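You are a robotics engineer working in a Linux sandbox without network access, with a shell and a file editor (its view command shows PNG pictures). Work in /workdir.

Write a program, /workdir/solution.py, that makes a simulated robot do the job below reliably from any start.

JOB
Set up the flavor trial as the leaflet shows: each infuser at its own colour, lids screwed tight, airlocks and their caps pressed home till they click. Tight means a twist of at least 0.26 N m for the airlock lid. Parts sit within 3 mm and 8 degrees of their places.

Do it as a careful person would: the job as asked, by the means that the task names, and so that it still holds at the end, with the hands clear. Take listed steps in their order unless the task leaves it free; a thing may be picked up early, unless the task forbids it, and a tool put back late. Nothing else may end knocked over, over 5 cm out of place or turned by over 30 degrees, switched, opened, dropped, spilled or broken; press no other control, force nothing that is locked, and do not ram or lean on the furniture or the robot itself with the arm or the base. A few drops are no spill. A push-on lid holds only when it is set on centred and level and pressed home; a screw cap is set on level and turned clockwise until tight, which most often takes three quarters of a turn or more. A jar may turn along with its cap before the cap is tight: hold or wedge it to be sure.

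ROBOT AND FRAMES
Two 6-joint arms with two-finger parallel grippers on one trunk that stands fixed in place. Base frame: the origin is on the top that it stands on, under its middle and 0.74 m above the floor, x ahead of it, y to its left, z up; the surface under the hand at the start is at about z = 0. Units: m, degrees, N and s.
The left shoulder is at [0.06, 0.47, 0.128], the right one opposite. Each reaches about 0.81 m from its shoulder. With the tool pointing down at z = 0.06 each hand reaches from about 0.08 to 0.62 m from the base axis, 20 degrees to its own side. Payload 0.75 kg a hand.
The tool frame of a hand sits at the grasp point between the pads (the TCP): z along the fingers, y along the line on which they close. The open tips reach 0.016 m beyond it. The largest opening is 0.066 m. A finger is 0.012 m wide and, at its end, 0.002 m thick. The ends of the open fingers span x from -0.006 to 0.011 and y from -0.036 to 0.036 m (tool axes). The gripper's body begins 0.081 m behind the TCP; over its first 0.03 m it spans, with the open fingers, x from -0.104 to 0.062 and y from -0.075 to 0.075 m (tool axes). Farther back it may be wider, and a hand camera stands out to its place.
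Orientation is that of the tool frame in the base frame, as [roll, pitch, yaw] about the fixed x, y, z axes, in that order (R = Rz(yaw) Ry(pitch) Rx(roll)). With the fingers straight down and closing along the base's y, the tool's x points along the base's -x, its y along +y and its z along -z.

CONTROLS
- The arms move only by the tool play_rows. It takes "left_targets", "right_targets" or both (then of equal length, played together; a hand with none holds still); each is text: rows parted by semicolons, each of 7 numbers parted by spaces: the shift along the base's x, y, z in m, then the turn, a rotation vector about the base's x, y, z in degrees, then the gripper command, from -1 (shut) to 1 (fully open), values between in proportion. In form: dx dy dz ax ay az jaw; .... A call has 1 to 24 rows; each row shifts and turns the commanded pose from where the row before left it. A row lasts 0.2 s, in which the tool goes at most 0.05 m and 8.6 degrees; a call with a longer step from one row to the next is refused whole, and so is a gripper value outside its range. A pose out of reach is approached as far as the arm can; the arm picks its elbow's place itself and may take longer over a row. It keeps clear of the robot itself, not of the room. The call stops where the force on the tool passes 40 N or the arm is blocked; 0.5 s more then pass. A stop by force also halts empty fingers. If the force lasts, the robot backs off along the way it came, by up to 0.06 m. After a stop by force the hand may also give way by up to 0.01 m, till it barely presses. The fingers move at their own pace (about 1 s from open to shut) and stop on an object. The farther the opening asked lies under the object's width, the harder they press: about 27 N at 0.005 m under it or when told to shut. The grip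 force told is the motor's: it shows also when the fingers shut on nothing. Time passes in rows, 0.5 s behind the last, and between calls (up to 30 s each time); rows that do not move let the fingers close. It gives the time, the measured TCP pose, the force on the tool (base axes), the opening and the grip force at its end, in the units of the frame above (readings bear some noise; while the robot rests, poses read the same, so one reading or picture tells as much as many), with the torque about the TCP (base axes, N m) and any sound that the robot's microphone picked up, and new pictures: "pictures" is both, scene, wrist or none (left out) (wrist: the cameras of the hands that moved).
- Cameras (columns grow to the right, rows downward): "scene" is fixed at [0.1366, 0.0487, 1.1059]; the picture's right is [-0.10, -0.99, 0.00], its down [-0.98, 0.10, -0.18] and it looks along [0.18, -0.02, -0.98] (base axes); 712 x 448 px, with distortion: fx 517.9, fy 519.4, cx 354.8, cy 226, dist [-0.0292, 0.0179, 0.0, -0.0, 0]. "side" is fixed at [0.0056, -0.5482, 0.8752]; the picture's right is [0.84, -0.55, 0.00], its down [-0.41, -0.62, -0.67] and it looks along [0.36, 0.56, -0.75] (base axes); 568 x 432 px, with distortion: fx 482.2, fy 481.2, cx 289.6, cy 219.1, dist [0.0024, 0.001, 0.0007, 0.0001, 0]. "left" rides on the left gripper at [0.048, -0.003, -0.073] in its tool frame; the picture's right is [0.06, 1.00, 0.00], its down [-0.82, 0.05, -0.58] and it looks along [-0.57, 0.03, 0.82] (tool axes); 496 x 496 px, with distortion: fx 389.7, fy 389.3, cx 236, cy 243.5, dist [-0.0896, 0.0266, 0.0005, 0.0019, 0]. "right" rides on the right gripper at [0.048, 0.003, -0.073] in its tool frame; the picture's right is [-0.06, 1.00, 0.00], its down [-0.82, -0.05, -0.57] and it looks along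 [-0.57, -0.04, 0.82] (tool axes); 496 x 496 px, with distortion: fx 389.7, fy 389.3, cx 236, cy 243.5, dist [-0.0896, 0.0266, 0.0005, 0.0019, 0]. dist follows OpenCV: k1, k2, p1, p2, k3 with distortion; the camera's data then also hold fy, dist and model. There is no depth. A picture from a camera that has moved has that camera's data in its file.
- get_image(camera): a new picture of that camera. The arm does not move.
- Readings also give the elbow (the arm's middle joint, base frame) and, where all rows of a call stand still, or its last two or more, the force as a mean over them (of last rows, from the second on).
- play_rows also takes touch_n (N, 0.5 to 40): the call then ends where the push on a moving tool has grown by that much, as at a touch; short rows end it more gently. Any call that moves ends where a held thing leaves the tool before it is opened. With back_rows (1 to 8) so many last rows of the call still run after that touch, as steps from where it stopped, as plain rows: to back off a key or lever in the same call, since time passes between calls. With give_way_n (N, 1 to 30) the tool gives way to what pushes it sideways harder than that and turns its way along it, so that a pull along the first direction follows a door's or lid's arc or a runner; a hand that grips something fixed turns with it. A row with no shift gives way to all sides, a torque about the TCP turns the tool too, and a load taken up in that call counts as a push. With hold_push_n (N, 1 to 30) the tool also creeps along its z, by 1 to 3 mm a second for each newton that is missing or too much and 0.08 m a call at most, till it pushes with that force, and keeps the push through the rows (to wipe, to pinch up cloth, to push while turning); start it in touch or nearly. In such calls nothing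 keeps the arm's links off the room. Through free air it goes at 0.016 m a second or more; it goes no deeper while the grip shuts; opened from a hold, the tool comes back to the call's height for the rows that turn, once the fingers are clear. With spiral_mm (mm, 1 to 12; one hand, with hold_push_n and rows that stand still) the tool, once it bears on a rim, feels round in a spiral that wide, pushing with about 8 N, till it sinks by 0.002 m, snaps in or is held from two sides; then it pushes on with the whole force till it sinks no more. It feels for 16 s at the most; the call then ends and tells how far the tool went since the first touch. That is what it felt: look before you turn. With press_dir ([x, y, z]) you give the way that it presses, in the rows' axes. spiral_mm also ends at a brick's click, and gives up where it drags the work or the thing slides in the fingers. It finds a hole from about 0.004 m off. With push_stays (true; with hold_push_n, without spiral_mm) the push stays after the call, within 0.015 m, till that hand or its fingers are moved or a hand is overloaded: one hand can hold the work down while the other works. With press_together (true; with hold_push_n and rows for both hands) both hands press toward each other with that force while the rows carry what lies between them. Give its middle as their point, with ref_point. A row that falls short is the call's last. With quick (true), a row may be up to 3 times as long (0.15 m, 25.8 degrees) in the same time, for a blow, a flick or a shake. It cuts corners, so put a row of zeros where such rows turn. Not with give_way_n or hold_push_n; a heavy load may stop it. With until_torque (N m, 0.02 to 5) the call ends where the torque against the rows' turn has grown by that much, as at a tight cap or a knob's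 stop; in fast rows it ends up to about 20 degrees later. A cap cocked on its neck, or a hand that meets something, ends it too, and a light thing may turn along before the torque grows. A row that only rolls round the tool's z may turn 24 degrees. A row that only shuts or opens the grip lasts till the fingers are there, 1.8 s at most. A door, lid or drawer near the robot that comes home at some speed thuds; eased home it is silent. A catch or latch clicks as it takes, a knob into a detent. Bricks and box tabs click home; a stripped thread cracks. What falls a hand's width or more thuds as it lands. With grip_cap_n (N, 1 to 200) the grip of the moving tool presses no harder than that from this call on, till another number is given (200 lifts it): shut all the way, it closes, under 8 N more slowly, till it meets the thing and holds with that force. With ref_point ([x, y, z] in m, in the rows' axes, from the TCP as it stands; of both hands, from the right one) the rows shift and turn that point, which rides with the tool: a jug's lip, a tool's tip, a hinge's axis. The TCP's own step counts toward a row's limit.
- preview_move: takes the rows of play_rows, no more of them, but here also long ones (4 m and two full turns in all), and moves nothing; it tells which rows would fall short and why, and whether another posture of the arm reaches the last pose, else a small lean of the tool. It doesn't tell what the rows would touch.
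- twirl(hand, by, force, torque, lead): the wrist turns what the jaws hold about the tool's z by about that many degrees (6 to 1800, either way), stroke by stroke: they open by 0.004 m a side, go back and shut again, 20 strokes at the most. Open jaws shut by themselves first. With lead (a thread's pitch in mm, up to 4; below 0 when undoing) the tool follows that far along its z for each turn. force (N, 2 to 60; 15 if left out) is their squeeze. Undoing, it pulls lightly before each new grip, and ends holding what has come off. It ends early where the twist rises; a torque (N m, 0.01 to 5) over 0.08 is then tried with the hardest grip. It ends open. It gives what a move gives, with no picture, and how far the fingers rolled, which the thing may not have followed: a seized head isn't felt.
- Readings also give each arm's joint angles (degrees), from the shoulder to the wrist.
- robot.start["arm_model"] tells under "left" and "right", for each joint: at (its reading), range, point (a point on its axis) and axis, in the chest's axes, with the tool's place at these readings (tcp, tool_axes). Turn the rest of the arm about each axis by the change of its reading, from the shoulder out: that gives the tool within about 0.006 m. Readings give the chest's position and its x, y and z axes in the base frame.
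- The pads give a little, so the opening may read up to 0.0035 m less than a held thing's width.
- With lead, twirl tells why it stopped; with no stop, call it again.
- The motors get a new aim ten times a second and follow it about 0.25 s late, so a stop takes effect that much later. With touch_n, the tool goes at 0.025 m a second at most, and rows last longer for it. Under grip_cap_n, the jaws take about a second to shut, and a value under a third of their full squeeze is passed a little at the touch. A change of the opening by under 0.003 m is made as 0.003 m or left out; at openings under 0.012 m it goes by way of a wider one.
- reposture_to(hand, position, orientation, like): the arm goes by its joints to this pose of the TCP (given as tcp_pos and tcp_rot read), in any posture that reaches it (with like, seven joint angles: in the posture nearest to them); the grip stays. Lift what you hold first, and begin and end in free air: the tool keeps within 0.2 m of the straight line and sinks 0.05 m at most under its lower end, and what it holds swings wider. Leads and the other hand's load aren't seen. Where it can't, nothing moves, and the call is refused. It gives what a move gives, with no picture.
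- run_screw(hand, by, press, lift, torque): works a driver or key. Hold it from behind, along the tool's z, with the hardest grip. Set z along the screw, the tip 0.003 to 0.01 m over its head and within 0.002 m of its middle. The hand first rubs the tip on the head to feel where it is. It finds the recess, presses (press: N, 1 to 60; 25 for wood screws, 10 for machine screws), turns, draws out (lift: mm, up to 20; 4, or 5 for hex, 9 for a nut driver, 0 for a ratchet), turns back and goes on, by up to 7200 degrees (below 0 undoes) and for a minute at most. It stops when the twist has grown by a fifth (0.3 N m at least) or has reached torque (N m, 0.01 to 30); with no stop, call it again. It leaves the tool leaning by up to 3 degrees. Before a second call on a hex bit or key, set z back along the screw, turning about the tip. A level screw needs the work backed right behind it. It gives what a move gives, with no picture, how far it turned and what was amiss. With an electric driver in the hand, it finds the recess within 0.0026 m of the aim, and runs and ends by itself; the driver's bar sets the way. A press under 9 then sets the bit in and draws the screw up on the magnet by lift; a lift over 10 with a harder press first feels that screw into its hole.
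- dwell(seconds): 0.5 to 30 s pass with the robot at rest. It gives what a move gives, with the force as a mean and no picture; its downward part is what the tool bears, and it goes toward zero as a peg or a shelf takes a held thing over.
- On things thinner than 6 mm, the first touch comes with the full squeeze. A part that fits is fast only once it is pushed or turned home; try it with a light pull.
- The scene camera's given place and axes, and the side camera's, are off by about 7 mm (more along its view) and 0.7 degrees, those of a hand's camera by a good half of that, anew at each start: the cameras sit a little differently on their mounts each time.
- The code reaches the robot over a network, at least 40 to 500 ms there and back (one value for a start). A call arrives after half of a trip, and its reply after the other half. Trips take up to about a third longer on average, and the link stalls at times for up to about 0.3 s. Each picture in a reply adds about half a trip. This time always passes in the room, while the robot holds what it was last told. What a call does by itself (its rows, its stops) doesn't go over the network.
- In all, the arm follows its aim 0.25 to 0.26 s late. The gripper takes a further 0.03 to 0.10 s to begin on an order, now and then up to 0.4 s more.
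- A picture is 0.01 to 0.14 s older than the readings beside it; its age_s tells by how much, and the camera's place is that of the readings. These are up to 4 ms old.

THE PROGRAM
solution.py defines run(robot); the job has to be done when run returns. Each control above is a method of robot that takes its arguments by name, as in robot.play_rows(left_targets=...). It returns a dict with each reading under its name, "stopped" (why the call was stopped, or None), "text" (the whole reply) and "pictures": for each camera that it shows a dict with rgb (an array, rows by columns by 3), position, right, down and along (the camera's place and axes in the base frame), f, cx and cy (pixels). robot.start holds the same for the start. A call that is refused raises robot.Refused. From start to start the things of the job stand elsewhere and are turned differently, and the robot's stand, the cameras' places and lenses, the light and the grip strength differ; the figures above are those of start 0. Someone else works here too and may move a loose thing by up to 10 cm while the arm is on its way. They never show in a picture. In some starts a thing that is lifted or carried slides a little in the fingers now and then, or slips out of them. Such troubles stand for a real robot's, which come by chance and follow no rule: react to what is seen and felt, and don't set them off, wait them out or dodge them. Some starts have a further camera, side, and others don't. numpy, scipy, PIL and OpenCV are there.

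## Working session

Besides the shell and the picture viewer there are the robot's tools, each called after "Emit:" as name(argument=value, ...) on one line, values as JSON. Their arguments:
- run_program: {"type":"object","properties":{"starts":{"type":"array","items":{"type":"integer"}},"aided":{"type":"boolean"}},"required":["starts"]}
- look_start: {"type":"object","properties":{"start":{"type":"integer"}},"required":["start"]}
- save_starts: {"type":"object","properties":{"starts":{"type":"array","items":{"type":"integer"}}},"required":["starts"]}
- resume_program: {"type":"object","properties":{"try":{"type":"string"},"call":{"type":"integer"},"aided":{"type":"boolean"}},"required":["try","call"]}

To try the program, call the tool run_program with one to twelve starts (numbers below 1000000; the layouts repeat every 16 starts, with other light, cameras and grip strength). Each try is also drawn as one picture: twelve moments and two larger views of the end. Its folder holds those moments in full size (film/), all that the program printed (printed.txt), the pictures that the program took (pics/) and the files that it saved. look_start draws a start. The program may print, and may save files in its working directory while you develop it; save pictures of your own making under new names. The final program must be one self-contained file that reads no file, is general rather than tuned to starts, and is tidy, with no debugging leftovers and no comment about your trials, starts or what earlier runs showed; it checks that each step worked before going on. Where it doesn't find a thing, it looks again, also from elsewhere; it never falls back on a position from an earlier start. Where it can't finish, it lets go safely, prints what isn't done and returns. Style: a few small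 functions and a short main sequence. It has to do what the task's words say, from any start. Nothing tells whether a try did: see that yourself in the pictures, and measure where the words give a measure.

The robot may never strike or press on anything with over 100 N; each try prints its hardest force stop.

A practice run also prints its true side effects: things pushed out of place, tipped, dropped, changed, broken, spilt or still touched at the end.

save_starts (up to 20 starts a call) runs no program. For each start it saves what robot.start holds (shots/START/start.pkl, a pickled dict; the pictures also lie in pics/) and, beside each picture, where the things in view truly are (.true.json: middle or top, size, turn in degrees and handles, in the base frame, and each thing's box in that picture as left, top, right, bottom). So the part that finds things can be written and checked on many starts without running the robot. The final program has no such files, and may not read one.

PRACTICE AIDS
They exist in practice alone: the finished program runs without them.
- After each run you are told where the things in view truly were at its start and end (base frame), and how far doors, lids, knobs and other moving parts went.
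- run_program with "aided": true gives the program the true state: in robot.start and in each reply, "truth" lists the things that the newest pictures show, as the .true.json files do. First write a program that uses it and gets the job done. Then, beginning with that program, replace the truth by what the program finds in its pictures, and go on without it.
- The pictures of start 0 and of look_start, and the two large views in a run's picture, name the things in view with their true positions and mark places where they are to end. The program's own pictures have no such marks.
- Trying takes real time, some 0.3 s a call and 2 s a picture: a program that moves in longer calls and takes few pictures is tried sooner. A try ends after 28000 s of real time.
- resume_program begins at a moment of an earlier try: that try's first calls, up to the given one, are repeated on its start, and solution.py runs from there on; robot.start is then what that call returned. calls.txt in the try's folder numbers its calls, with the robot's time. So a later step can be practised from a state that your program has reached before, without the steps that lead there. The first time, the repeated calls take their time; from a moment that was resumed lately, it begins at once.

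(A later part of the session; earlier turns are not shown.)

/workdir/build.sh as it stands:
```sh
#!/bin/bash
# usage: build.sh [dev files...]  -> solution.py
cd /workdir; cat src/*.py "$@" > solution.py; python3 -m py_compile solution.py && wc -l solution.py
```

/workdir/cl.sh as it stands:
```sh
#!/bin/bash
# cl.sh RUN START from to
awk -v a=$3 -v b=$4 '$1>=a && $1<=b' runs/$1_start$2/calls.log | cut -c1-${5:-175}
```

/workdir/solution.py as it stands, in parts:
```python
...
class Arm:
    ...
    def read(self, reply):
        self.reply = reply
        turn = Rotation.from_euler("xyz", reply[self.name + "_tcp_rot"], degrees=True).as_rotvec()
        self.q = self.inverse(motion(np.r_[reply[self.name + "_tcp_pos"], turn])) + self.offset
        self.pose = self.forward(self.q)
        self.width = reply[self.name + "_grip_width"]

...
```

Emit:
run_program(starts=[272,273,274,275,276,277,278,279,280,281,282,268], aided=true)

```text
start 272: the program ran to its end; ended at 1569 s after 963 calls; force stops 0; side effects: none; picture: runs/062_start272/film.png
truly, at the start (base frame, m): jar holder middle [0.33, 0.04, 0.017], turned -90.0 degrees; trial jar middle [0.13, 0.026, 0.048], turned -160.0 degrees; ginger infuser middle [0.456, 0.291, 0.024], turned 6.0 degrees; airlock bell middle [0.479, -0.149, 0.019], turned 88.0 degrees; trial jar middle [0.384, 0.421, 0.048], turned -169.0 degrees; berry infuser middle [0.279, 0.444, 0.024], turned 23.0 degrees; airlock bell middle [0.524, -0.013, 0.019], turned 76.0 degrees; trial jar middle [0.489, 0.406, 0.048], turned -41.0 degrees; mint infuser middle [0.343, 0.323, 0.024], turned -74.0 degrees; airlock bell middle [0.092, -0.085, 0.019], turned 157.0 degrees; stick thermometer middle [0.455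, -0.05, 0.067], turned -90.0 degrees; airlock lid middle [0.232, -0.248, 0.011], turned 132.0 degrees; airlock body middle [0.407, 0.162, 0.018], turned -157.0 degrees; airlock cap middle [0.235, 0.197, 0.006], turned 169.0 degrees; airlock lid middle [0.337, -0.193, 0.011], turned -29.0 degrees; airlock body middle [0.484, 0.2, 0.018], turned 142.0 degrees
truly, at the end (base frame, m): jar holder middle [0.329, 0.04, 0.017], turned -90.0 degrees; trial jar middle [0.332, -0.032, 0.056], turned -150.0 degrees; ginger infuser middle [0.333, 0.158, 0.083], turned -104.0 degrees; trial jar middle [0.333, 0.158, 0.056], turned 85.0 degrees; berry infuser middle [0.333, 0.063, 0.083], turned -84.0 degrees; airlock bell middle [0.332, 0.157, 0.154], turned 75.0 degrees; trial jar middle [0.333, 0.063, 0.056], turned -149.0 degrees; mint infuser middle [0.332, -0.031, 0.083], turned -43.0 degrees; airlock bell middle [0.333, 0.063, 0.154], turned -156.0 degrees; stick thermometer middle [0.332, -0.099, 0.072], turned -90.0 degrees; airlock lid middle [0.332, -0.032, 0.103], turned 46.0 degrees; airlock body middle [0.333, 0.063, 0.136], turned 158.0 degrees; airlock cap middle [0.333, 0.158, 0.173], turned 168.0 degrees; airlock lid middle [0.333, 0.063, 0.103], turned 88.0 degrees; airlock body middle [0.333, 0.158, 0.136], turned -111.0 degrees; airlock cap middle [0.333, 0.063, 0.173], turned 77.0 degrees
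The flavor trial is set up.

start 273: the program ran to its end; ended at 1500 s after 1031 calls; force stops 0; side effects: none; picture: runs/062_start273/film.png
truly, at the start (base frame, m): jar holder middle [0.315, -0.015, 0.017], turned -86.0 degrees; trial jar middle [0.149, 0.249, 0.048], turned -17.0 degrees; ginger infuser middle [0.465, 0.281, 0.024], turned -133.0 degrees; airlock bell middle [0.337, -0.379, 0.019], turned -133.0 degrees; trial jar middle [0.286, 0.253, 0.048], turned 98.0 degrees; berry infuser middle [0.188, 0.358, 0.024], turned -174.0 degrees; airlock bell middle [0.279, -0.304, 0.019], turned -22.0 degrees; trial jar middle [0.384, 0.24, 0.048], turned -78.0 degrees; mint infuser middle [0.287, 0.351, 0.024], turned -90.0 degrees; airlock bell middle [0.45, -0.264, 0.019], turned -107.0 degrees; stick thermometer middle [0.405, -0.1, 0.067], turned -90.0 degrees; airlock lid middle [0.178, -0.232, 0.011], turned 15.0 degrees; airlock body middle [0.476, 0.148, 0.018], turned -61.0 degrees; airlock cap middle [0.112, 0.1, 0.006], turned 139.0 degrees; airlock lid middle [0.305, -0.238, 0.011], turned -90.0 degrees; airlock body middle [0.488, -0.069, 0.018], turned -17.0 degrees
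truly, at the end (base frame, m): jar holder middle [0.315, -0.015, 0.017], turned -86.0 degrees; trial jar middle [0.317, 0.008, 0.056], turned -118.0 degrees; airlock bell middle [0.322, -0.086, 0.154], turned -134.0 degrees; trial jar middle [0.311, 0.102, 0.056], turned -25.0 degrees; berry infuser middle [0.317, 0.008, 0.083], turned 170.0 degrees; airlock bell middle [0.316, 0.009, 0.154], turned 122.0 degrees; trial jar middle [0.324, -0.087, 0.056], turned 2.0 degrees; mint infuser middle [0.324, -0.086, 0.082], turned -55.0 degrees; airlock bell middle [0.31, 0.101, 0.154], turned 69.0 degrees; stick thermometer middle [0.328, -0.154, 0.072], turned -90.0 degrees; airlock lid middle [0.317, 0.008, 0.103], turned -156.0 degrees; airlock body middle [0.311, 0.102, 0.136], turned -149.0 degrees; airlock cap middle [0.311, 0.102, 0.173], turned 140.0 degrees; airlock lid middle [0.324, -0.087, 0.103], turned -4.0 degrees; airlock body middle [0.317, 0.008, 0.136], turned 157.0 degrees; airlock cap middle [0.317, 0.008, 0.173], turned -80.0 degrees
The flavor trial is set up.

start 274: the program ran to its end; ended at 1518 s after 1070 calls; force stops 0; side effects: none; picture: runs/062_start274/film.png
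truly, at the start (base frame, m): jar holder middle [0.33, -0.01, 0.017], turned -90.0 degrees; trial jar middle [0.139, 0.095, 0.048], turned 88.0 degrees; ginger infuser middle [0.517, 0.303, 0.024], turned 111.0 degrees; airlock bell middle [0.404, -0.053, 0.019], turned 117.0 degrees; trial jar middle [0.172, 0.298, 0.048], turned 62.0 degrees; berry infuser middle [0.368, 0.28, 0.024], turned -164.0 degrees; airlock bell middle [0.544, -0.291, 0.019], turned -175.0 degrees; trial jar middle [0.458, 0.216, 0.048], turned 141.0 degrees; mint infuser middle [0.38, 0.382, 0.024], turned 104.0 degrees; airlock bell middle [0.271, -0.35, 0.019], turned -154.0 degrees; stick thermometer middle [0.455, -0.1, 0.067], turned -90.0 degrees; airlock lid middle [0.22, -0.245, 0.011], turned -75.0 degrees; airlock body middle [0.487, -0.188, 0.018], turned 87.0 degrees; airlock cap middle [0.231, -0.014, 0.006], turned -95.0 degrees; airlock lid middle [0.356, -0.23, 0.011], turned -71.0 degrees; airlock body middle [0.275, 0.28, 0.018], turned 93.0 degrees
truly, at the end (base frame, m): jar holder middle [0.329, -0.01, 0.017], turned -91.0 degrees; trial jar middle [0.331, -0.082, 0.056], turned -5.0 degrees; ginger infuser middle [0.334, 0.108, 0.083], turned 16.0 degrees; airlock bell middle [0.333, 0.109, 0.154], turned 115.0 degrees; trial jar middle [0.334, 0.108, 0.056], turned -33.0 degrees; berry infuser middle [0.332, 0.013, 0.083], turned 166.0 degrees; airlock bell middle [0.332, 0.014, 0.154], turned -82.0 degrees; trial jar middle [0.333, 0.012, 0.056], turned 31.0 degrees; mint infuser middle [0.331, -0.083, 0.082], turned 119.0 degrees; airlock bell middle [0.332, -0.082, 0.154], turned -156.0 degrees; stick thermometer middle [0.33, -0.15, 0.072], turned -50.0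 degrees; airlock lid middle [0.334, 0.108, 0.103], turned -87.0 degrees; airlock body middle [0.331, -0.082, 0.136], turned -55.0 degrees; airlock cap middle [0.333, 0.012, 0.173], turned 174.0 degrees; airlock lid middle [0.333, 0.012, 0.103], turned -7.0 degrees; airlock body middle [0.334, 0.108, 0.136], turned 19.0 degrees
Trying again: the lid is not where it was
The flavor trial is set up.

start 275: the program ran to its end; ended at 1379 s after 943 calls; force stops 0; side effects: none; picture: runs/062_start275/film.png
truly, at the start (base frame, m): jar holder middle [0.277, 0.012, 0.017], turned 89.0 degrees; trial jar middle [0.188, 0.253, 0.048], turned -95.0 degrees; ginger infuser middle [0.391, 0.359, 0.024], turned -97.0 degrees; airlock bell middle [0.202, -0.12, 0.019], turned -112.0 degrees; trial jar middle [0.567, 0.199, 0.048], turned 136.0 degrees; berry infuser middle [0.201, 0.359, 0.024], turned 80.0 degrees; airlock bell middle [0.384, -0.335, 0.019], turned -156.0 degrees; trial jar middle [0.386, 0.192, 0.048], turned 57.0 degrees; mint infuser middle [0.292, 0.265, 0.024], turned -116.0 degrees; airlock bell middle [0.503, -0.072, 0.019], turned -129.0 degrees; stick thermometer middle [0.388, -0.082, 0.067], turned -101.0 degrees; airlock lid middle [0.178, -0.302, 0.011], turned 70.0 degrees; airlock body middle [0.476, 0.243, 0.018], turned -176.0 degrees; airlock cap middle [0.124, 0.043, 0.006], turned -60.0 degrees; airlock lid middle [0.285, -0.235, 0.011], turned -41.0 degrees; airlock body middle [0.137, 0.146, 0.018], turned 102.0 degrees
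truly, at the end (base frame, m): jar holder middle [0.276, 0.015, 0.017], turned 88.0 degrees; trial jar middle [0.275, 0.086, 0.056], turned 151.0 degrees; ginger infuser middle [0.268, -0.104, 0.083], turned -80.0 degrees; airlock bell middle [0.272, -0.009, 0.154], turned -112.0 degrees; trial jar middle [0.271, -0.009, 0.056], turned 22.0 degrees; berry infuser middle [0.271, -0.008, 0.083], turned 99.0 degrees; airlock bell middle [0.267, -0.103, 0.154], turned -156.0 degrees; trial jar middle [0.268, -0.103, 0.056], turned -63.0 degrees; mint infuser middle [0.275, 0.087, 0.082], turned 129.0 degrees; airlock bell middle [0.273, 0.088, 0.154], turned -110.0 degrees; stick thermometer middle [0.276, 0.154, 0.072], turned -100.0 degrees; airlock lid middle [0.268, -0.103, 0.103], turned 155.0 degrees; airlock body middle [0.275, 0.086, 0.136], turned -140.0 degrees; airlock cap middle [0.275, 0.086, 0.173], turned -58.0 degrees; airlock lid middle [0.271, -0.009, 0.103], turned 178.0 degrees; airlock body middle [0.271, -0.009, 0.136], turned 177.0 degrees
Trying again: the jar is not where it was
The flavor trial is set up.

start 276: the program ran to its end; ended at 1465 s after 971 calls; force stops 0; side effects: none; picture: runs/062_start276/film.png
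truly, at the start (base frame, m): jar holder middle [0.361, 0.053, 0.017], turned -85.0 degrees; trial jar middle [0.124, -0.035, 0.048], turned 73.0 degrees; ginger infuser middle [0.538, 0.287, 0.024], turned 89.0 degrees; airlock bell middle [0.209, -0.098, 0.019], turned -151.0 degrees; trial jar middle [0.299, 0.294, 0.048], turned 162.0 degrees; berry infuser middle [0.196, 0.317, 0.024], turned -60.0 degrees; airlock bell middle [0.125, -0.253, 0.019], turned -154.0 degrees; trial jar middle [0.127, 0.122, 0.048], turned 58.0 degrees; mint infuser middle [0.414, 0.287, 0.024], turned 7.0 degrees; airlock bell middle [0.172, -0.164, 0.019], turned 46.0 degrees; stick thermometer middle [0.455, -0.05, 0.067], turned -90.0 degrees; airlock lid middle [0.267, -0.17, 0.011], turned -94.0 degrees; airlock body middle [0.267, 0.414, 0.018], turned -79.0 degrees; airlock cap middle [0.219, 0.128, 0.006], turned 114.0 degrees; airlock lid middle [0.356, -0.209, 0.011], turned -103.0 degrees; airlock body middle [0.534, -0.072, 0.018], turned 155.0 degrees
truly, at the end (base frame, m): jar holder middle [0.358, 0.052, 0.017], turned -85.0 degrees; trial jar middle [0.368, -0.019, 0.056], turned 89.0 degrees; ginger infuser middle [0.352, 0.17, 0.083], turned -20.0 degrees; airlock bell middle [0.352, 0.17, 0.154], turned -144.0 degrees; trial jar middle [0.352, 0.17, 0.056], turned 55.0 degrees; berry infuser middle [0.36, 0.076, 0.083], turned -152.0 degrees; airlock bell middle [0.366, -0.018, 0.154], turned -35.0 degrees; trial jar middle [0.36, 0.076, 0.056], turned -25.0 degrees; mint infuser middle [0.367, -0.018, 0.083], turned 47.0 degrees; airlock bell middle [0.36, 0.076, 0.154], turned 120.0 degrees; stick thermometer middle [0.373, -0.086, 0.072], turned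 -91.0 degrees; airlock lid middle [0.352, 0.17, 0.103], turned -26.0 degrees; airlock body middle [0.352, 0.17, 0.136], turned 10.0 degrees; airlock cap middle [0.352, 0.17, 0.173], turned 120.0 degrees; airlock lid middle [0.368, -0.019, 0.103], turned -12.0 degrees; airlock body middle [0.368, -0.019, 0.136], turned 137.0 degrees
Trying again: the hand has met something
The flavor trial is set up.

start 277: the program ran to its end; ended at 1724 s after 1075 calls; force stops 0; side effects: none; picture: runs/062_start277/film.png
truly, at the start (base frame, m): jar holder middle [0.325, 0.024, 0.017], turned -95.0 degrees; trial jar middle [0.281, 0.271, 0.048], turned 16.0 degrees; ginger infuser middle [0.51, 0.405, 0.024], turned -179.0 degrees; airlock bell middle [0.582, -0.334, 0.019], turned 178.0 degrees; trial jar middle [0.064, 0.26, 0.048], turned -54.0 degrees; berry infuser middle [0.175, 0.33, 0.024], turned -79.0 degrees; airlock bell middle [0.289, -0.35, 0.019], turned -145.0 degrees; trial jar middle [0.172, 0.245, 0.048], turned -89.0 degrees; mint infuser middle [0.49, 0.281, 0.024], turned 171.0 degrees; airlock bell middle [0.44, -0.107, 0.019], turned -106.0 degrees; stick thermometer middle [0.42, -0.047, 0.067], turned -94.0 degrees; airlock lid middle [0.281, -0.204, 0.011], turned -94.0 degrees; airlock body middle [0.512, 0.009, 0.018], turned 40.0 degrees; airlock cap middle [0.221, 0.11, 0.006], turned 167.0 degrees; airlock lid middle [0.365, -0.192, 0.011], turned -86.0 degrees; airlock body middle [0.533, 0.186, 0.018], turned -136.0 degrees
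truly, at the end (base frame, m): jar holder middle [0.324, 0.023, 0.017], turned -95.0 degrees; trial jar middle [0.321, -0.049, 0.056], turned 75.0 degrees; ginger infuser middle [0.338, 0.14, 0.083], turned 72.0 degrees; airlock bell middle [0.328, 0.047, 0.154], turned -81.0 degrees; trial jar middle [0.33, 0.045, 0.056], turned -156.0 degrees; berry infuser middle [0.33, 0.046, 0.083], turned -106.0 degrees; airlock bell middle [0.319, -0.049, 0.154], turned 0.0 degrees; trial jar middle [0.338, 0.14, 0.056], turned 169.0 degrees; mint infuser middle [0.321, -0.049, 0.083], turned 150.0 degrees; airlock bell middle [0.336, 0.141, 0.154], turned -169.0 degrees; stick thermometer middle [0.315, -0.116, 0.072], turned -154.0 degrees; airlock lid middle [0.33, 0.045, 0.103], turned -23.0 degrees; airlock body middle [0.33, 0.045, 0.136], turned -178.0 degrees; airlock cap middle [0.338, 0.14, 0.173], turned 170.0 degrees; airlock lid middle [0.338, 0.14, 0.103], turned 92.0 degrees; airlock body middle [0.338, 0.14, 0.136], turned -145.0 degrees
Trying again: the jar is not where it was
The flavor trial is set up.

start 278: the program ran to its end; ended at 2140 s after 1089 calls; force stops 0; side effects: none; picture: runs/062_start278/film.png
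truly, at the start (base frame, m): jar holder middle [0.37, 0.013, 0.017], turned -90.0 degrees; trial jar middle [0.127, 0.222, 0.048], turned 154.0 degrees; ginger infuser middle [0.495, 0.329, 0.024], turned 55.0 degrees; airlock bell middle [0.28, -0.12, 0.019], turned -124.0 degrees; trial jar middle [0.264, 0.468, 0.048], turned 89.0 degrees; berry infuser middle [0.234, 0.286, 0.024], turned -51.0 degrees; airlock bell middle [0.452, -0.275, 0.019], turned -162.0 degrees; trial jar middle [0.502, 0.214, 0.048], turned -93.0 degrees; mint infuser middle [0.392, 0.299, 0.024], turned -39.0 degrees; airlock bell middle [0.4, -0.247, 0.019], turned 143.0 degrees; stick thermometer middle [0.473, -0.073, 0.067], turned -97.0 degrees; airlock lid middle [0.171, -0.154, 0.011], turned -153.0 degrees; airlock body middle [0.315, 0.238, 0.018], turned -6.0 degrees; airlock cap middle [0.258, 0.155, 0.006], turned -83.0 degrees; airlock lid middle [0.276, -0.238, 0.011], turned -179.0 degrees; airlock body middle [0.49, -0.206, 0.018], turned -63.0 degrees
truly, at the end (base frame, m): jar holder middle [0.369, 0.012, 0.017], turned -91.0 degrees; trial jar middle [0.372, -0.061, 0.056], turned -122.0 degrees; ginger infuser middle [0.374, 0.129, 0.083], turned -35.0 degrees; airlock bell middle [0.373, 0.129, 0.154], turned 139.0 degrees; trial jar middle [0.374, 0.13, 0.056], turned -5.0 degrees; berry infuser middle [0.374, 0.035, 0.082], turned -60.0 degrees; airlock bell middle [0.373, -0.059, 0.154], turned 13.0 degrees; trial jar middle [0.373, 0.035, 0.056], turned -37.0 degrees; mint infuser middle [0.373, -0.061, 0.083], turned -1.0 degrees; airlock bell middle [0.372, 0.035, 0.154], turned -29.0 degrees; stick thermometer middle [0.371, -0.128, 0.072], turned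 -96.0 degrees; airlock lid middle [0.373, 0.035, 0.103], turned -95.0 degrees; airlock body middle [0.374, 0.13, 0.136], turned 30.0 degrees; airlock cap middle [0.374, 0.13, 0.173], turned -87.0 degrees; airlock lid middle [0.372, -0.061, 0.103], turned 89.0 degrees; airlock body middle [0.372, -0.061, 0.136], turned 153.0 degrees
Trying again: the jar is not where it was
Trying again: a part slipped out of the left hand
The flavor trial is set up.

start 279: the program ran to its end; ended at 2059 s after 1041 calls; force stops 0; side effects: none; picture: runs/062_start279/film.png
truly, at the start (base frame, m): jar holder middle [0.335, 0.007, 0.017], turned -90.0 degrees; trial jar middle [0.076, 0.213, 0.048], turned -156.0 degrees; ginger infuser middle [0.483, 0.378, 0.024], turned 29.0 degrees; airlock bell middle [0.465, -0.34, 0.019], turned -33.0 degrees; trial jar middle [0.227, 0.419, 0.048], turned 15.0 degrees; berry infuser middle [0.138, 0.306, 0.024], turned -101.0 degrees; airlock bell middle [0.412, -0.284, 0.019], turned -67.0 degrees; trial jar middle [0.48, 0.156, 0.048], turned -66.0 degrees; mint infuser middle [0.268, 0.33, 0.024], turned 93.0 degrees; airlock bell middle [0.154, -0.116, 0.019], turned -102.0 degrees; stick thermometer middle [0.473, -0.107, 0.067], turned -89.0 degrees; airlock lid middle [0.204, -0.222, 0.011], turned -111.0 degrees; airlock body middle [0.418, -0.029, 0.026], turned 25.0 degrees; airlock cap middle [0.238, 0.262, 0.006], turned 163.0 degrees; airlock lid middle [0.34, -0.24, 0.011], turned 48.0 degrees; airlock body middle [0.368, 0.278, 0.018], turned -144.0 degrees
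truly, at the end (base frame, m): jar holder middle [0.332, 0.006, 0.017], turned -90.0 degrees; trial jar middle [0.336, 0.029, 0.056], turned -5.0 degrees; ginger infuser middle [0.337, 0.125, 0.082], turned -72.0 degrees; airlock bell middle [0.335, -0.064, 0.154], turned -35.0 degrees; trial jar middle [0.336, 0.125, 0.056], turned -93.0 degrees; berry infuser middle [0.337, 0.03, 0.083], turned -124.0 degrees; airlock bell middle [0.337, 0.029, 0.154], turned 110.0 degrees; trial jar middle [0.336, -0.066, 0.056], turned 84.0 degrees; mint infuser middle [0.337, -0.066, 0.083], turned 64.0 degrees; airlock bell middle [0.334, 0.125, 0.154], turned -96.0 degrees; stick thermometer middle [0.336, -0.133, 0.072], turned -57.0 degrees; airlock lid middle [0.336, 0.029, 0.103], turned -46.0 degrees; airlock body middle [0.336, -0.066, 0.136], turned -38.0 degrees; airlock cap middle [0.336, 0.125, 0.173], turned 169.0 degrees; airlock lid middle [0.336, -0.066, 0.103], turned 143.0 degrees; airlock body middle [0.336, 0.029, 0.136], turned 99.0 degrees
Trying again: a part slipped out of the left hand
Trying again: the infuser is not where it was
The flavor trial is set up.

start 280: the program ran to its end; ended at 1687 s after 982 calls; force stops 0; side effects: none; picture: runs/062_start280/film.png
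truly, at the start (base frame, m): jar holder middle [0.32, 0.016, 0.017], turned -91.0 degrees; trial jar middle [0.36, 0.405, 0.048], turned -80.0 degrees; ginger infuser middle [0.504, 0.378, 0.024], turned -116.0 degrees; airlock bell middle [0.115, -0.104, 0.019], turned 174.0 degrees; trial jar middle [0.596, 0.239, 0.048], turned -110.0 degrees; berry infuser middle [0.269, 0.269, 0.024], turned 80.0 degrees; airlock bell middle [0.465, -0.159, 0.019], turned 108.0 degrees; trial jar middle [0.113, 0.28, 0.048], turned -108.0 degrees; mint infuser middle [0.391, 0.295, 0.024], turned 65.0 degrees; airlock bell middle [0.518, 0.095, 0.019], turned 99.0 degrees; stick thermometer middle [0.45, -0.062, 0.067], turned -77.0 degrees; airlock lid middle [0.201, -0.196, 0.011], turned -3.0 degrees; airlock body middle [0.511, 0.162, 0.018], turned 24.0 degrees; airlock cap middle [0.1, 0.064, 0.006], turned 164.0 degrees; airlock lid middle [0.286, -0.258, 0.011], turned -90.0 degrees; airlock body middle [0.48, 0.221, 0.018], turned 66.0 degrees
truly, at the end (base frame, m): jar holder middle [0.318, 0.015, 0.017], turned -91.0 degrees; trial jar middle [0.324, 0.133, 0.056], turned 176.0 degrees; ginger infuser middle [0.324, 0.132, 0.082], turned 151.0 degrees; airlock bell middle [0.321, 0.039, 0.154], turned 174.0 degrees; trial jar middle [0.32, -0.057, 0.056], turned 122.0 degrees; berry infuser middle [0.323, 0.037, 0.082], turned -20.0 degrees; airlock bell middle [0.321, -0.057, 0.154], turned -49.0 degrees; trial jar middle [0.322, 0.037, 0.056], turned 149.0 degrees; airlock bell middle [0.322, 0.133, 0.154], turned 106.0 degrees; stick thermometer middle [0.319, -0.124, 0.072], turned -56.0 degrees; airlock lid middle [0.324, 0.133, 0.103], turned 79.0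 degrees; airlock body middle [0.32, -0.057, 0.136], turned 138.0 degrees; airlock cap middle [0.322, 0.037, 0.173], turned -85.0 degrees; airlock lid middle [0.322, 0.037, 0.103], turned -20.0 degrees; airlock body middle [0.324, 0.133, 0.136], turned 74.0 degrees; airlock cap middle [0.324, 0.133, 0.173], turned -35.0 degrees
Trying again: the jar is not where it was
The flavor trial is set up.

start 281: the program ran to its end; ended at 1480 s after 984 calls; force stops 0; side effects: none; picture: runs/062_start281/film.png
truly, at the start (base frame, m): jar holder middle [0.28, -0.01, 0.017], turned -90.0 degrees; trial jar middle [0.162, 0.219, 0.048], turned 166.0 degrees; ginger infuser middle [0.389, 0.414, 0.024], turned 64.0 degrees; airlock bell middle [0.481, -0.311, 0.019], turned 141.0 degrees; trial jar middle [0.063, 0.223, 0.048], turned 109.0 degrees; berry infuser middle [0.268, 0.331, 0.024], turned -98.0 degrees; airlock bell middle [0.337, -0.347, 0.019], turned 121.0 degrees; trial jar middle [0.431, 0.211, 0.048], turned 179.0 degrees; mint infuser middle [0.349, 0.229, 0.024], turned 45.0 degrees; airlock bell middle [0.359, -0.193, 0.019], turned -38.0 degrees; stick thermometer middle [0.373, -0.094, 0.067], turned -86.0 degrees; airlock lid middle [0.106, -0.272, 0.011], turned -106.0 degrees; airlock body middle [0.461, -0.225, 0.018], turned 63.0 degrees; airlock cap middle [0.128, 0.129, 0.006], turned 86.0 degrees; airlock lid middle [0.36, -0.275, 0.011], turned -111.0 degrees; airlock body middle [0.252, 0.201, 0.018], turned 166.0 degrees
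truly, at the end (base frame, m): jar holder middle [0.278, -0.01, 0.017], turned -90.0 degrees; trial jar middle [0.282, 0.108, 0.056], turned 59.0 degrees; ginger infuser middle [0.282, 0.108, 0.083], turned -44.0 degrees; airlock bell middle [0.28, 0.011, 0.154], turned -26.0 degrees; trial jar middle [0.282, 0.013, 0.056], turned 0.0 degrees; berry infuser middle [0.282, 0.013, 0.083], turned 156.0 degrees; airlock bell middle [0.281, -0.08, 0.154], turned 124.0 degrees; trial jar middle [0.282, -0.082, 0.056], turned -148.0 degrees; mint infuser middle [0.282, -0.082, 0.083], turned 63.0 degrees; airlock bell middle [0.28, 0.106, 0.154], turned -142.0 degrees; stick thermometer middle [0.281, -0.149, 0.072], turned -126.0 degrees; airlock lid middle [0.282, 0.013, 0.103], turned 61.0 degrees; airlock body middle [0.282, 0.013, 0.136], turned -159.0 degrees; airlock cap middle [0.282, 0.108, 0.173], turned 85.0 degrees; airlock lid middle [0.282, -0.082, 0.103], turned -33.0 degrees; airlock body middle [0.282, 0.108, 0.136], turned 11.0 degrees
The flavor trial is set up.

start 282: the program ran to its end; ended at 1642 s after 1027 calls; force stops 0; side effects: none; picture: runs/062_start282/film.png
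truly, at the start (base frame, m): jar holder middle [0.359, 0.054, 0.017], turned -95.0 degrees; trial jar middle [0.138, 0.222, 0.048], turned -179.0 degrees; ginger infuser middle [0.496, 0.319, 0.024], turned -126.0 degrees; airlock bell middle [0.059, -0.136, 0.019], turned 97.0 degrees; trial jar middle [0.583, 0.243, 0.048], turned -53.0 degrees; berry infuser middle [0.242, 0.306, 0.024], turned -81.0 degrees; airlock bell middle [0.148, -0.295, 0.019], turned -78.0 degrees; trial jar middle [0.395, 0.336, 0.048], turned -30.0 degrees; mint infuser middle [0.343, 0.461, 0.024], turned -98.0 degrees; airlock bell middle [0.354, -0.302, 0.019], turned -6.0 degrees; stick thermometer middle [0.48, -0.018, 0.067], turned -89.0 degrees; airlock lid middle [0.252, -0.219, 0.011], turned 149.0 degrees; airlock body middle [0.521, -0.109, 0.018], turned 176.0 degrees; airlock cap middle [0.147, 0.072, 0.006], turned 10.0 degrees; airlock lid middle [0.344, -0.208, 0.011], turned -99.0 degrees; airlock body middle [0.431, -0.18, 0.018], turned 166.0 degrees
truly, at the end (base frame, m): jar holder middle [0.357, 0.053, 0.017], turned -95.0 degrees; trial jar middle [0.354, -0.019, 0.056], turned -151.0 degrees; ginger infuser middle [0.371, 0.17, 0.083], turned 107.0 degrees; airlock bell middle [0.37, 0.169, 0.154], turned 98.0 degrees; trial jar middle [0.362, 0.076, 0.056], turned -167.0 degrees; berry infuser middle [0.361, 0.076, 0.083], turned 154.0 degrees; airlock bell middle [0.361, 0.074, 0.154], turned 168.0 degrees; trial jar middle [0.371, 0.17, 0.056], turned -152.0 degrees; mint infuser middle [0.353, -0.019, 0.083], turned 169.0 degrees; airlock bell middle [0.352, -0.02, 0.154], turned -3.0 degrees; stick thermometer middle [0.348, -0.086, 0.072],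 turned -89.0 degrees; airlock lid middle [0.354, -0.019, 0.103], turned -131.0 degrees; airlock body middle [0.362, 0.076, 0.136], turned -136.0 degrees; airlock cap middle [0.362, 0.076, 0.173], turned 160.0 degrees; airlock lid middle [0.371, 0.17, 0.103], turned 65.0 degrees; airlock body middle [0.354, -0.019, 0.136], turned -173.0 degrees
Trying again: the jar is not where it was
The flavor trial is set up.

start 268: the program ran to its end; ended at 1558 s after 978 calls; force stops 0; side effects: none; picture: runs/062_start268/film.png
truly, at the start (base frame, m): jar holder middle [0.291, -0.011, 0.017], turned -90.0 degrees; trial jar middle [0.111, 0.317, 0.048], turned 90.0 degrees; ginger infuser middle [0.371, 0.258, 0.024], turned -18.0 degrees; airlock bell middle [0.192, -0.193, 0.019], turned -38.0 degrees; trial jar middle [0.098, 0.193, 0.048], turned -2.0 degrees; berry infuser middle [0.234, 0.373, 0.024], turned -11.0 degrees; airlock bell middle [0.09, -0.271, 0.019], turned -167.0 degrees; trial jar middle [0.185, 0.224, 0.048], turned -102.0 degrees; mint infuser middle [0.386, 0.388, 0.024], turned -152.0 degrees; airlock bell middle [0.201, -0.367, 0.019], turned -73.0 degrees; stick thermometer middle [0.389, -0.045, 0.067], turned -91.0 degrees; airlock lid middle [0.055, -0.134, 0.011], turned 95.0 degrees; airlock body middle [0.476, 0.134, 0.018], turned -13.0 degrees; airlock cap middle [0.105, 0.006, 0.006], turned 6.0 degrees; airlock lid middle [0.31, -0.263, 0.011], turned -109.0 degrees; airlock body middle [0.475, 0.248, 0.018], turned -124.0 degrees
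truly, at the end (base frame, m): jar holder middle [0.29, -0.011, 0.017], turned -90.0 degrees; trial jar middle [0.294, 0.107, 0.056], turned 1.0 degrees; ginger infuser middle [0.295, 0.107, 0.083], turned -112.0 degrees; airlock bell middle [0.293, 0.107, 0.154], turned 62.0 degrees; trial jar middle [0.294, -0.083, 0.056], turned -85.0 degrees; berry infuser middle [0.293, 0.012, 0.083], turned 29.0 degrees; airlock bell middle [0.293, 0.011, 0.154], turned -33.0 degrees; trial jar middle [0.294, 0.011, 0.056], turned 174.0 degrees; mint infuser middle [0.293, -0.083, 0.083], turned -169.0 degrees; airlock bell middle [0.293, -0.082, 0.154], turned 37.0 degrees; stick thermometer middle [0.294, -0.151, 0.072], turned -139.0 degrees; airlock lid middle [0.294, 0.107, 0.103], turned 177.0 degrees; airlock body middle [0.294, 0.011, 0.136], turned 167.0 degrees; airlock cap middle [0.294, 0.011, 0.173], turned 134.0 degrees; airlock lid middle [0.294, -0.083, 0.103], turned -35.0 degrees; airlock body middle [0.294, 0.107, 0.136], turned 20.0 degrees
Trying again: the airlock body is not where it was
The flavor trial is set up.
```

```bash
cd /workdir && ls runs | tail -3 && for s in 276 278 279; do echo "== $s"; grep -n -B5 -A1 -E "MISHAP (the hand|a part)" runs/062_start$s/dev.txt | cut -c1-200; done
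```

```text
062_start280
062_start281
062_start282
== 276
358-[651] reach_in -> [ 1.2 -2.  -1. ] F [-12.6  -8.5   0.8] Mz 0.07 w 51.0 g 0
359-[652] pick_up -> airlock body right slot 2 tilt -111 head -146 open 51 cost 18.5 turn False at [535.5 -68.5  16.8] F [-6.2 -5.5  0.9] Mz 0.15 w 35.1 g 20 grasp off [16.7  0.  14.2]
360-[652] set_down airlock body
361-[653]    TEXT ['right hand out of reach, approached as far as the arm can: row 9 (row 9: joint 6 at its end (1 is at the shoulder); short by 0.011 m and 5.0 degrees)']
362-[654]    FELL SHORT travel [383.4  -8.9 171. ]
363:[654] !!! MISHAP the hand has met something
364-[654] === recover
== 278
417-[766]   fit examine body 0.55/1.00 moved [-0.9 -0.6  1.3] tilt 89.7 | err [-4.7  0.5  0.6] tilt 90
418-[766]   fit examine body 0.38/0.99 moved [-0.3 -0.4  0.4] tilt 90.8 | err [-17.8 -21.4   1.1] tilt 90
419-[767] reach_in -> [ 0.7 -0.1 -1.5] F [-0.1 -2.1  3. ] Mz -0.01 w 50.4 g 0
420-[768] pick_up -> airlock body left slot 0 tilt -57 head 66 open 51 cost 3.0 turn True at [310.3 238.5  18.6] F [-1.7 -0.6  3.1] Mz -0.04 w 34.6 g 17 grasp off [2.9 0.  7.5]
421-[769]    STOPPED stopped in row 5 (left hand): the held thing left the tool; the commanded pose is now the measured one
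422:[769] !!! MISHAP a part slipped out of the left hand
423-[769] === recover
== 279
81-[76]   fit examine jar 0.57/1.00 moved [0.6 4.3 0.1] tilt 0.2 | err [ 0.6 -0.7 -0.2] tilt 0
82-[79]   fit examine jar 0.55/1.00 moved [ 0.3  0.2 -0.2] tilt 0.3 | err [ 1.  -0.5 -0.3] tilt 0
83-[80] reach_in -> [0.9 0.7 1.7] F [-0.3 -0.6  4.2] Mz -0.14 w 66.0 g 0
84-[81] pick_up -> jar left slot 1 tilt 0 head -10 open 66 cost 0.2 turn True at [ 77.  212.5  47.7] F [1.6 2.1 3.8] Mz 0.04 w 52.4 g 19 grasp off [1.6 0.  2.4]
85-[82]    STOPPED stopped in row 9 (left hand): the held thing left the tool; the commanded pose is now the measured one
86:[82] !!! MISHAP a part slipped out of the left hand
87-[82] === recover
```

```bash
cd /workdir && grep -H "at its end" runs/05[5-8]_*/dev.txt runs/06*_*/dev.txt | cut -c1-210 | tail; ./cl.sh 062 276 650 658 200; echo; grep -H -c "slipped out" runs/06[01]_*/dev.txt | grep -v ":0"
```

```text
runs/055_start196/dev.txt:[714]    TEXT ['right hand out of reach, approached as far as the arm can: row 8 (row 8: joint 6 at its end (1 is at the shoulder); short by 0.006 m and 5.0 degrees)']
runs/061_start260/dev.txt:[776]    TEXT ['right hand out of reach, approached as far as the arm can: row 9 (row 9: joint 6 at its end (1 is at the shoulder); short by 0.006 m and 5.0 degrees)']
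runs/062_start276/dev.txt:[653]    TEXT ['right hand out of reach, approached as far as the arm can: row 9 (row 9: joint 6 at its end (1 is at the shoulder); short by 0.011 m and 5.0 degrees)']
651 r reach_in<pick_up [533.4 -79.5  26.2] F [-12.6  -8.5   0.8] w 51.0 bod[534, -72, 18]/90/155
652 r grip<pick_up [534.  -78.8  26.7] F [-6.2 -5.5  0.9] w 35.1 bod[533, -70, 18]/90/132
653 r travel<set_down [ 501.  -100.2  243.5] F [16.4  9.7  4.2] w 35.1 bod[500, -91, 235]/89/143
654 r anchor<travel [ 500.9 -100.7  237.3] F [2.3 0.4 4.4] w 35.1 bod[500, -91, 229]/89/139
655 r travel<set_down [126.9  73.8 180.4] F [ 6.1 19.1  4.7] w 35.1 bod[118, 83, 171]/89/-119
656 r travel<set_down [125.8  73.1  60.6] F [0.3 2.2 3.9] w 35.1 bod[117, 81, 51]/89/-118
657 r travel<set_down [126.5  73.8  50.7] F [ 3.1 13.6 -1. ] w 35.1 bod[118, 82, 41]/89/-118

runs/061_start261/dev.txt:1
runs/061_start263/dev.txt:1
```

```bash
cd /workdir && cp -r src old/src_062 && ./build.sh && cp solution.py old/solution_063.py && python3 -c "import ast;ast.parse(open('solution.py').read());print('ok')" && grep -n -i -E "truth|pickle|open\(|dev/|runs/|debug|TODO" solution.py; awk '{ if (length>150) c++ } END {print c+0, "lines over 150"}' solution.py; sed -n 1,40p solution.py
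```

```text
1511 solution.py
ok
1 lines over 150
"""Sets up the flavor trial in the leaflet's order: jars, infusers, lids, airlock bodies, bells, caps, thermometer.

Poses are 4 x 4 matrices, lengths metres, angles radians. A part's own frame has its origin in the middle of its foot
and z up its axis.
"""
import re
from contextlib import suppress
from copy import copy
from dataclasses import dataclass, replace
from itertools import permutations, product

import cv2
import numpy as np
from numpy.linalg import inv
from scipy.optimize import least_squares
from scipy.spatial import cKDTree
from scipy.spatial.transform import Rotation

MM, DEG = 0.001, np.pi / 180
UP = np.array([0.0, 0.0, 1.0])


class Mishap(Exception):
    """A step did not work out."""


class Slip(Mishap):
    """A part is no longer between the fingers."""


# ---------------------------------------------------------------- geometry

def norm(v):
    return np.linalg.norm(v, axis=-1)


def unit(v):
    return v / np.maximum(norm(v), 1e-12)[..., None]
```

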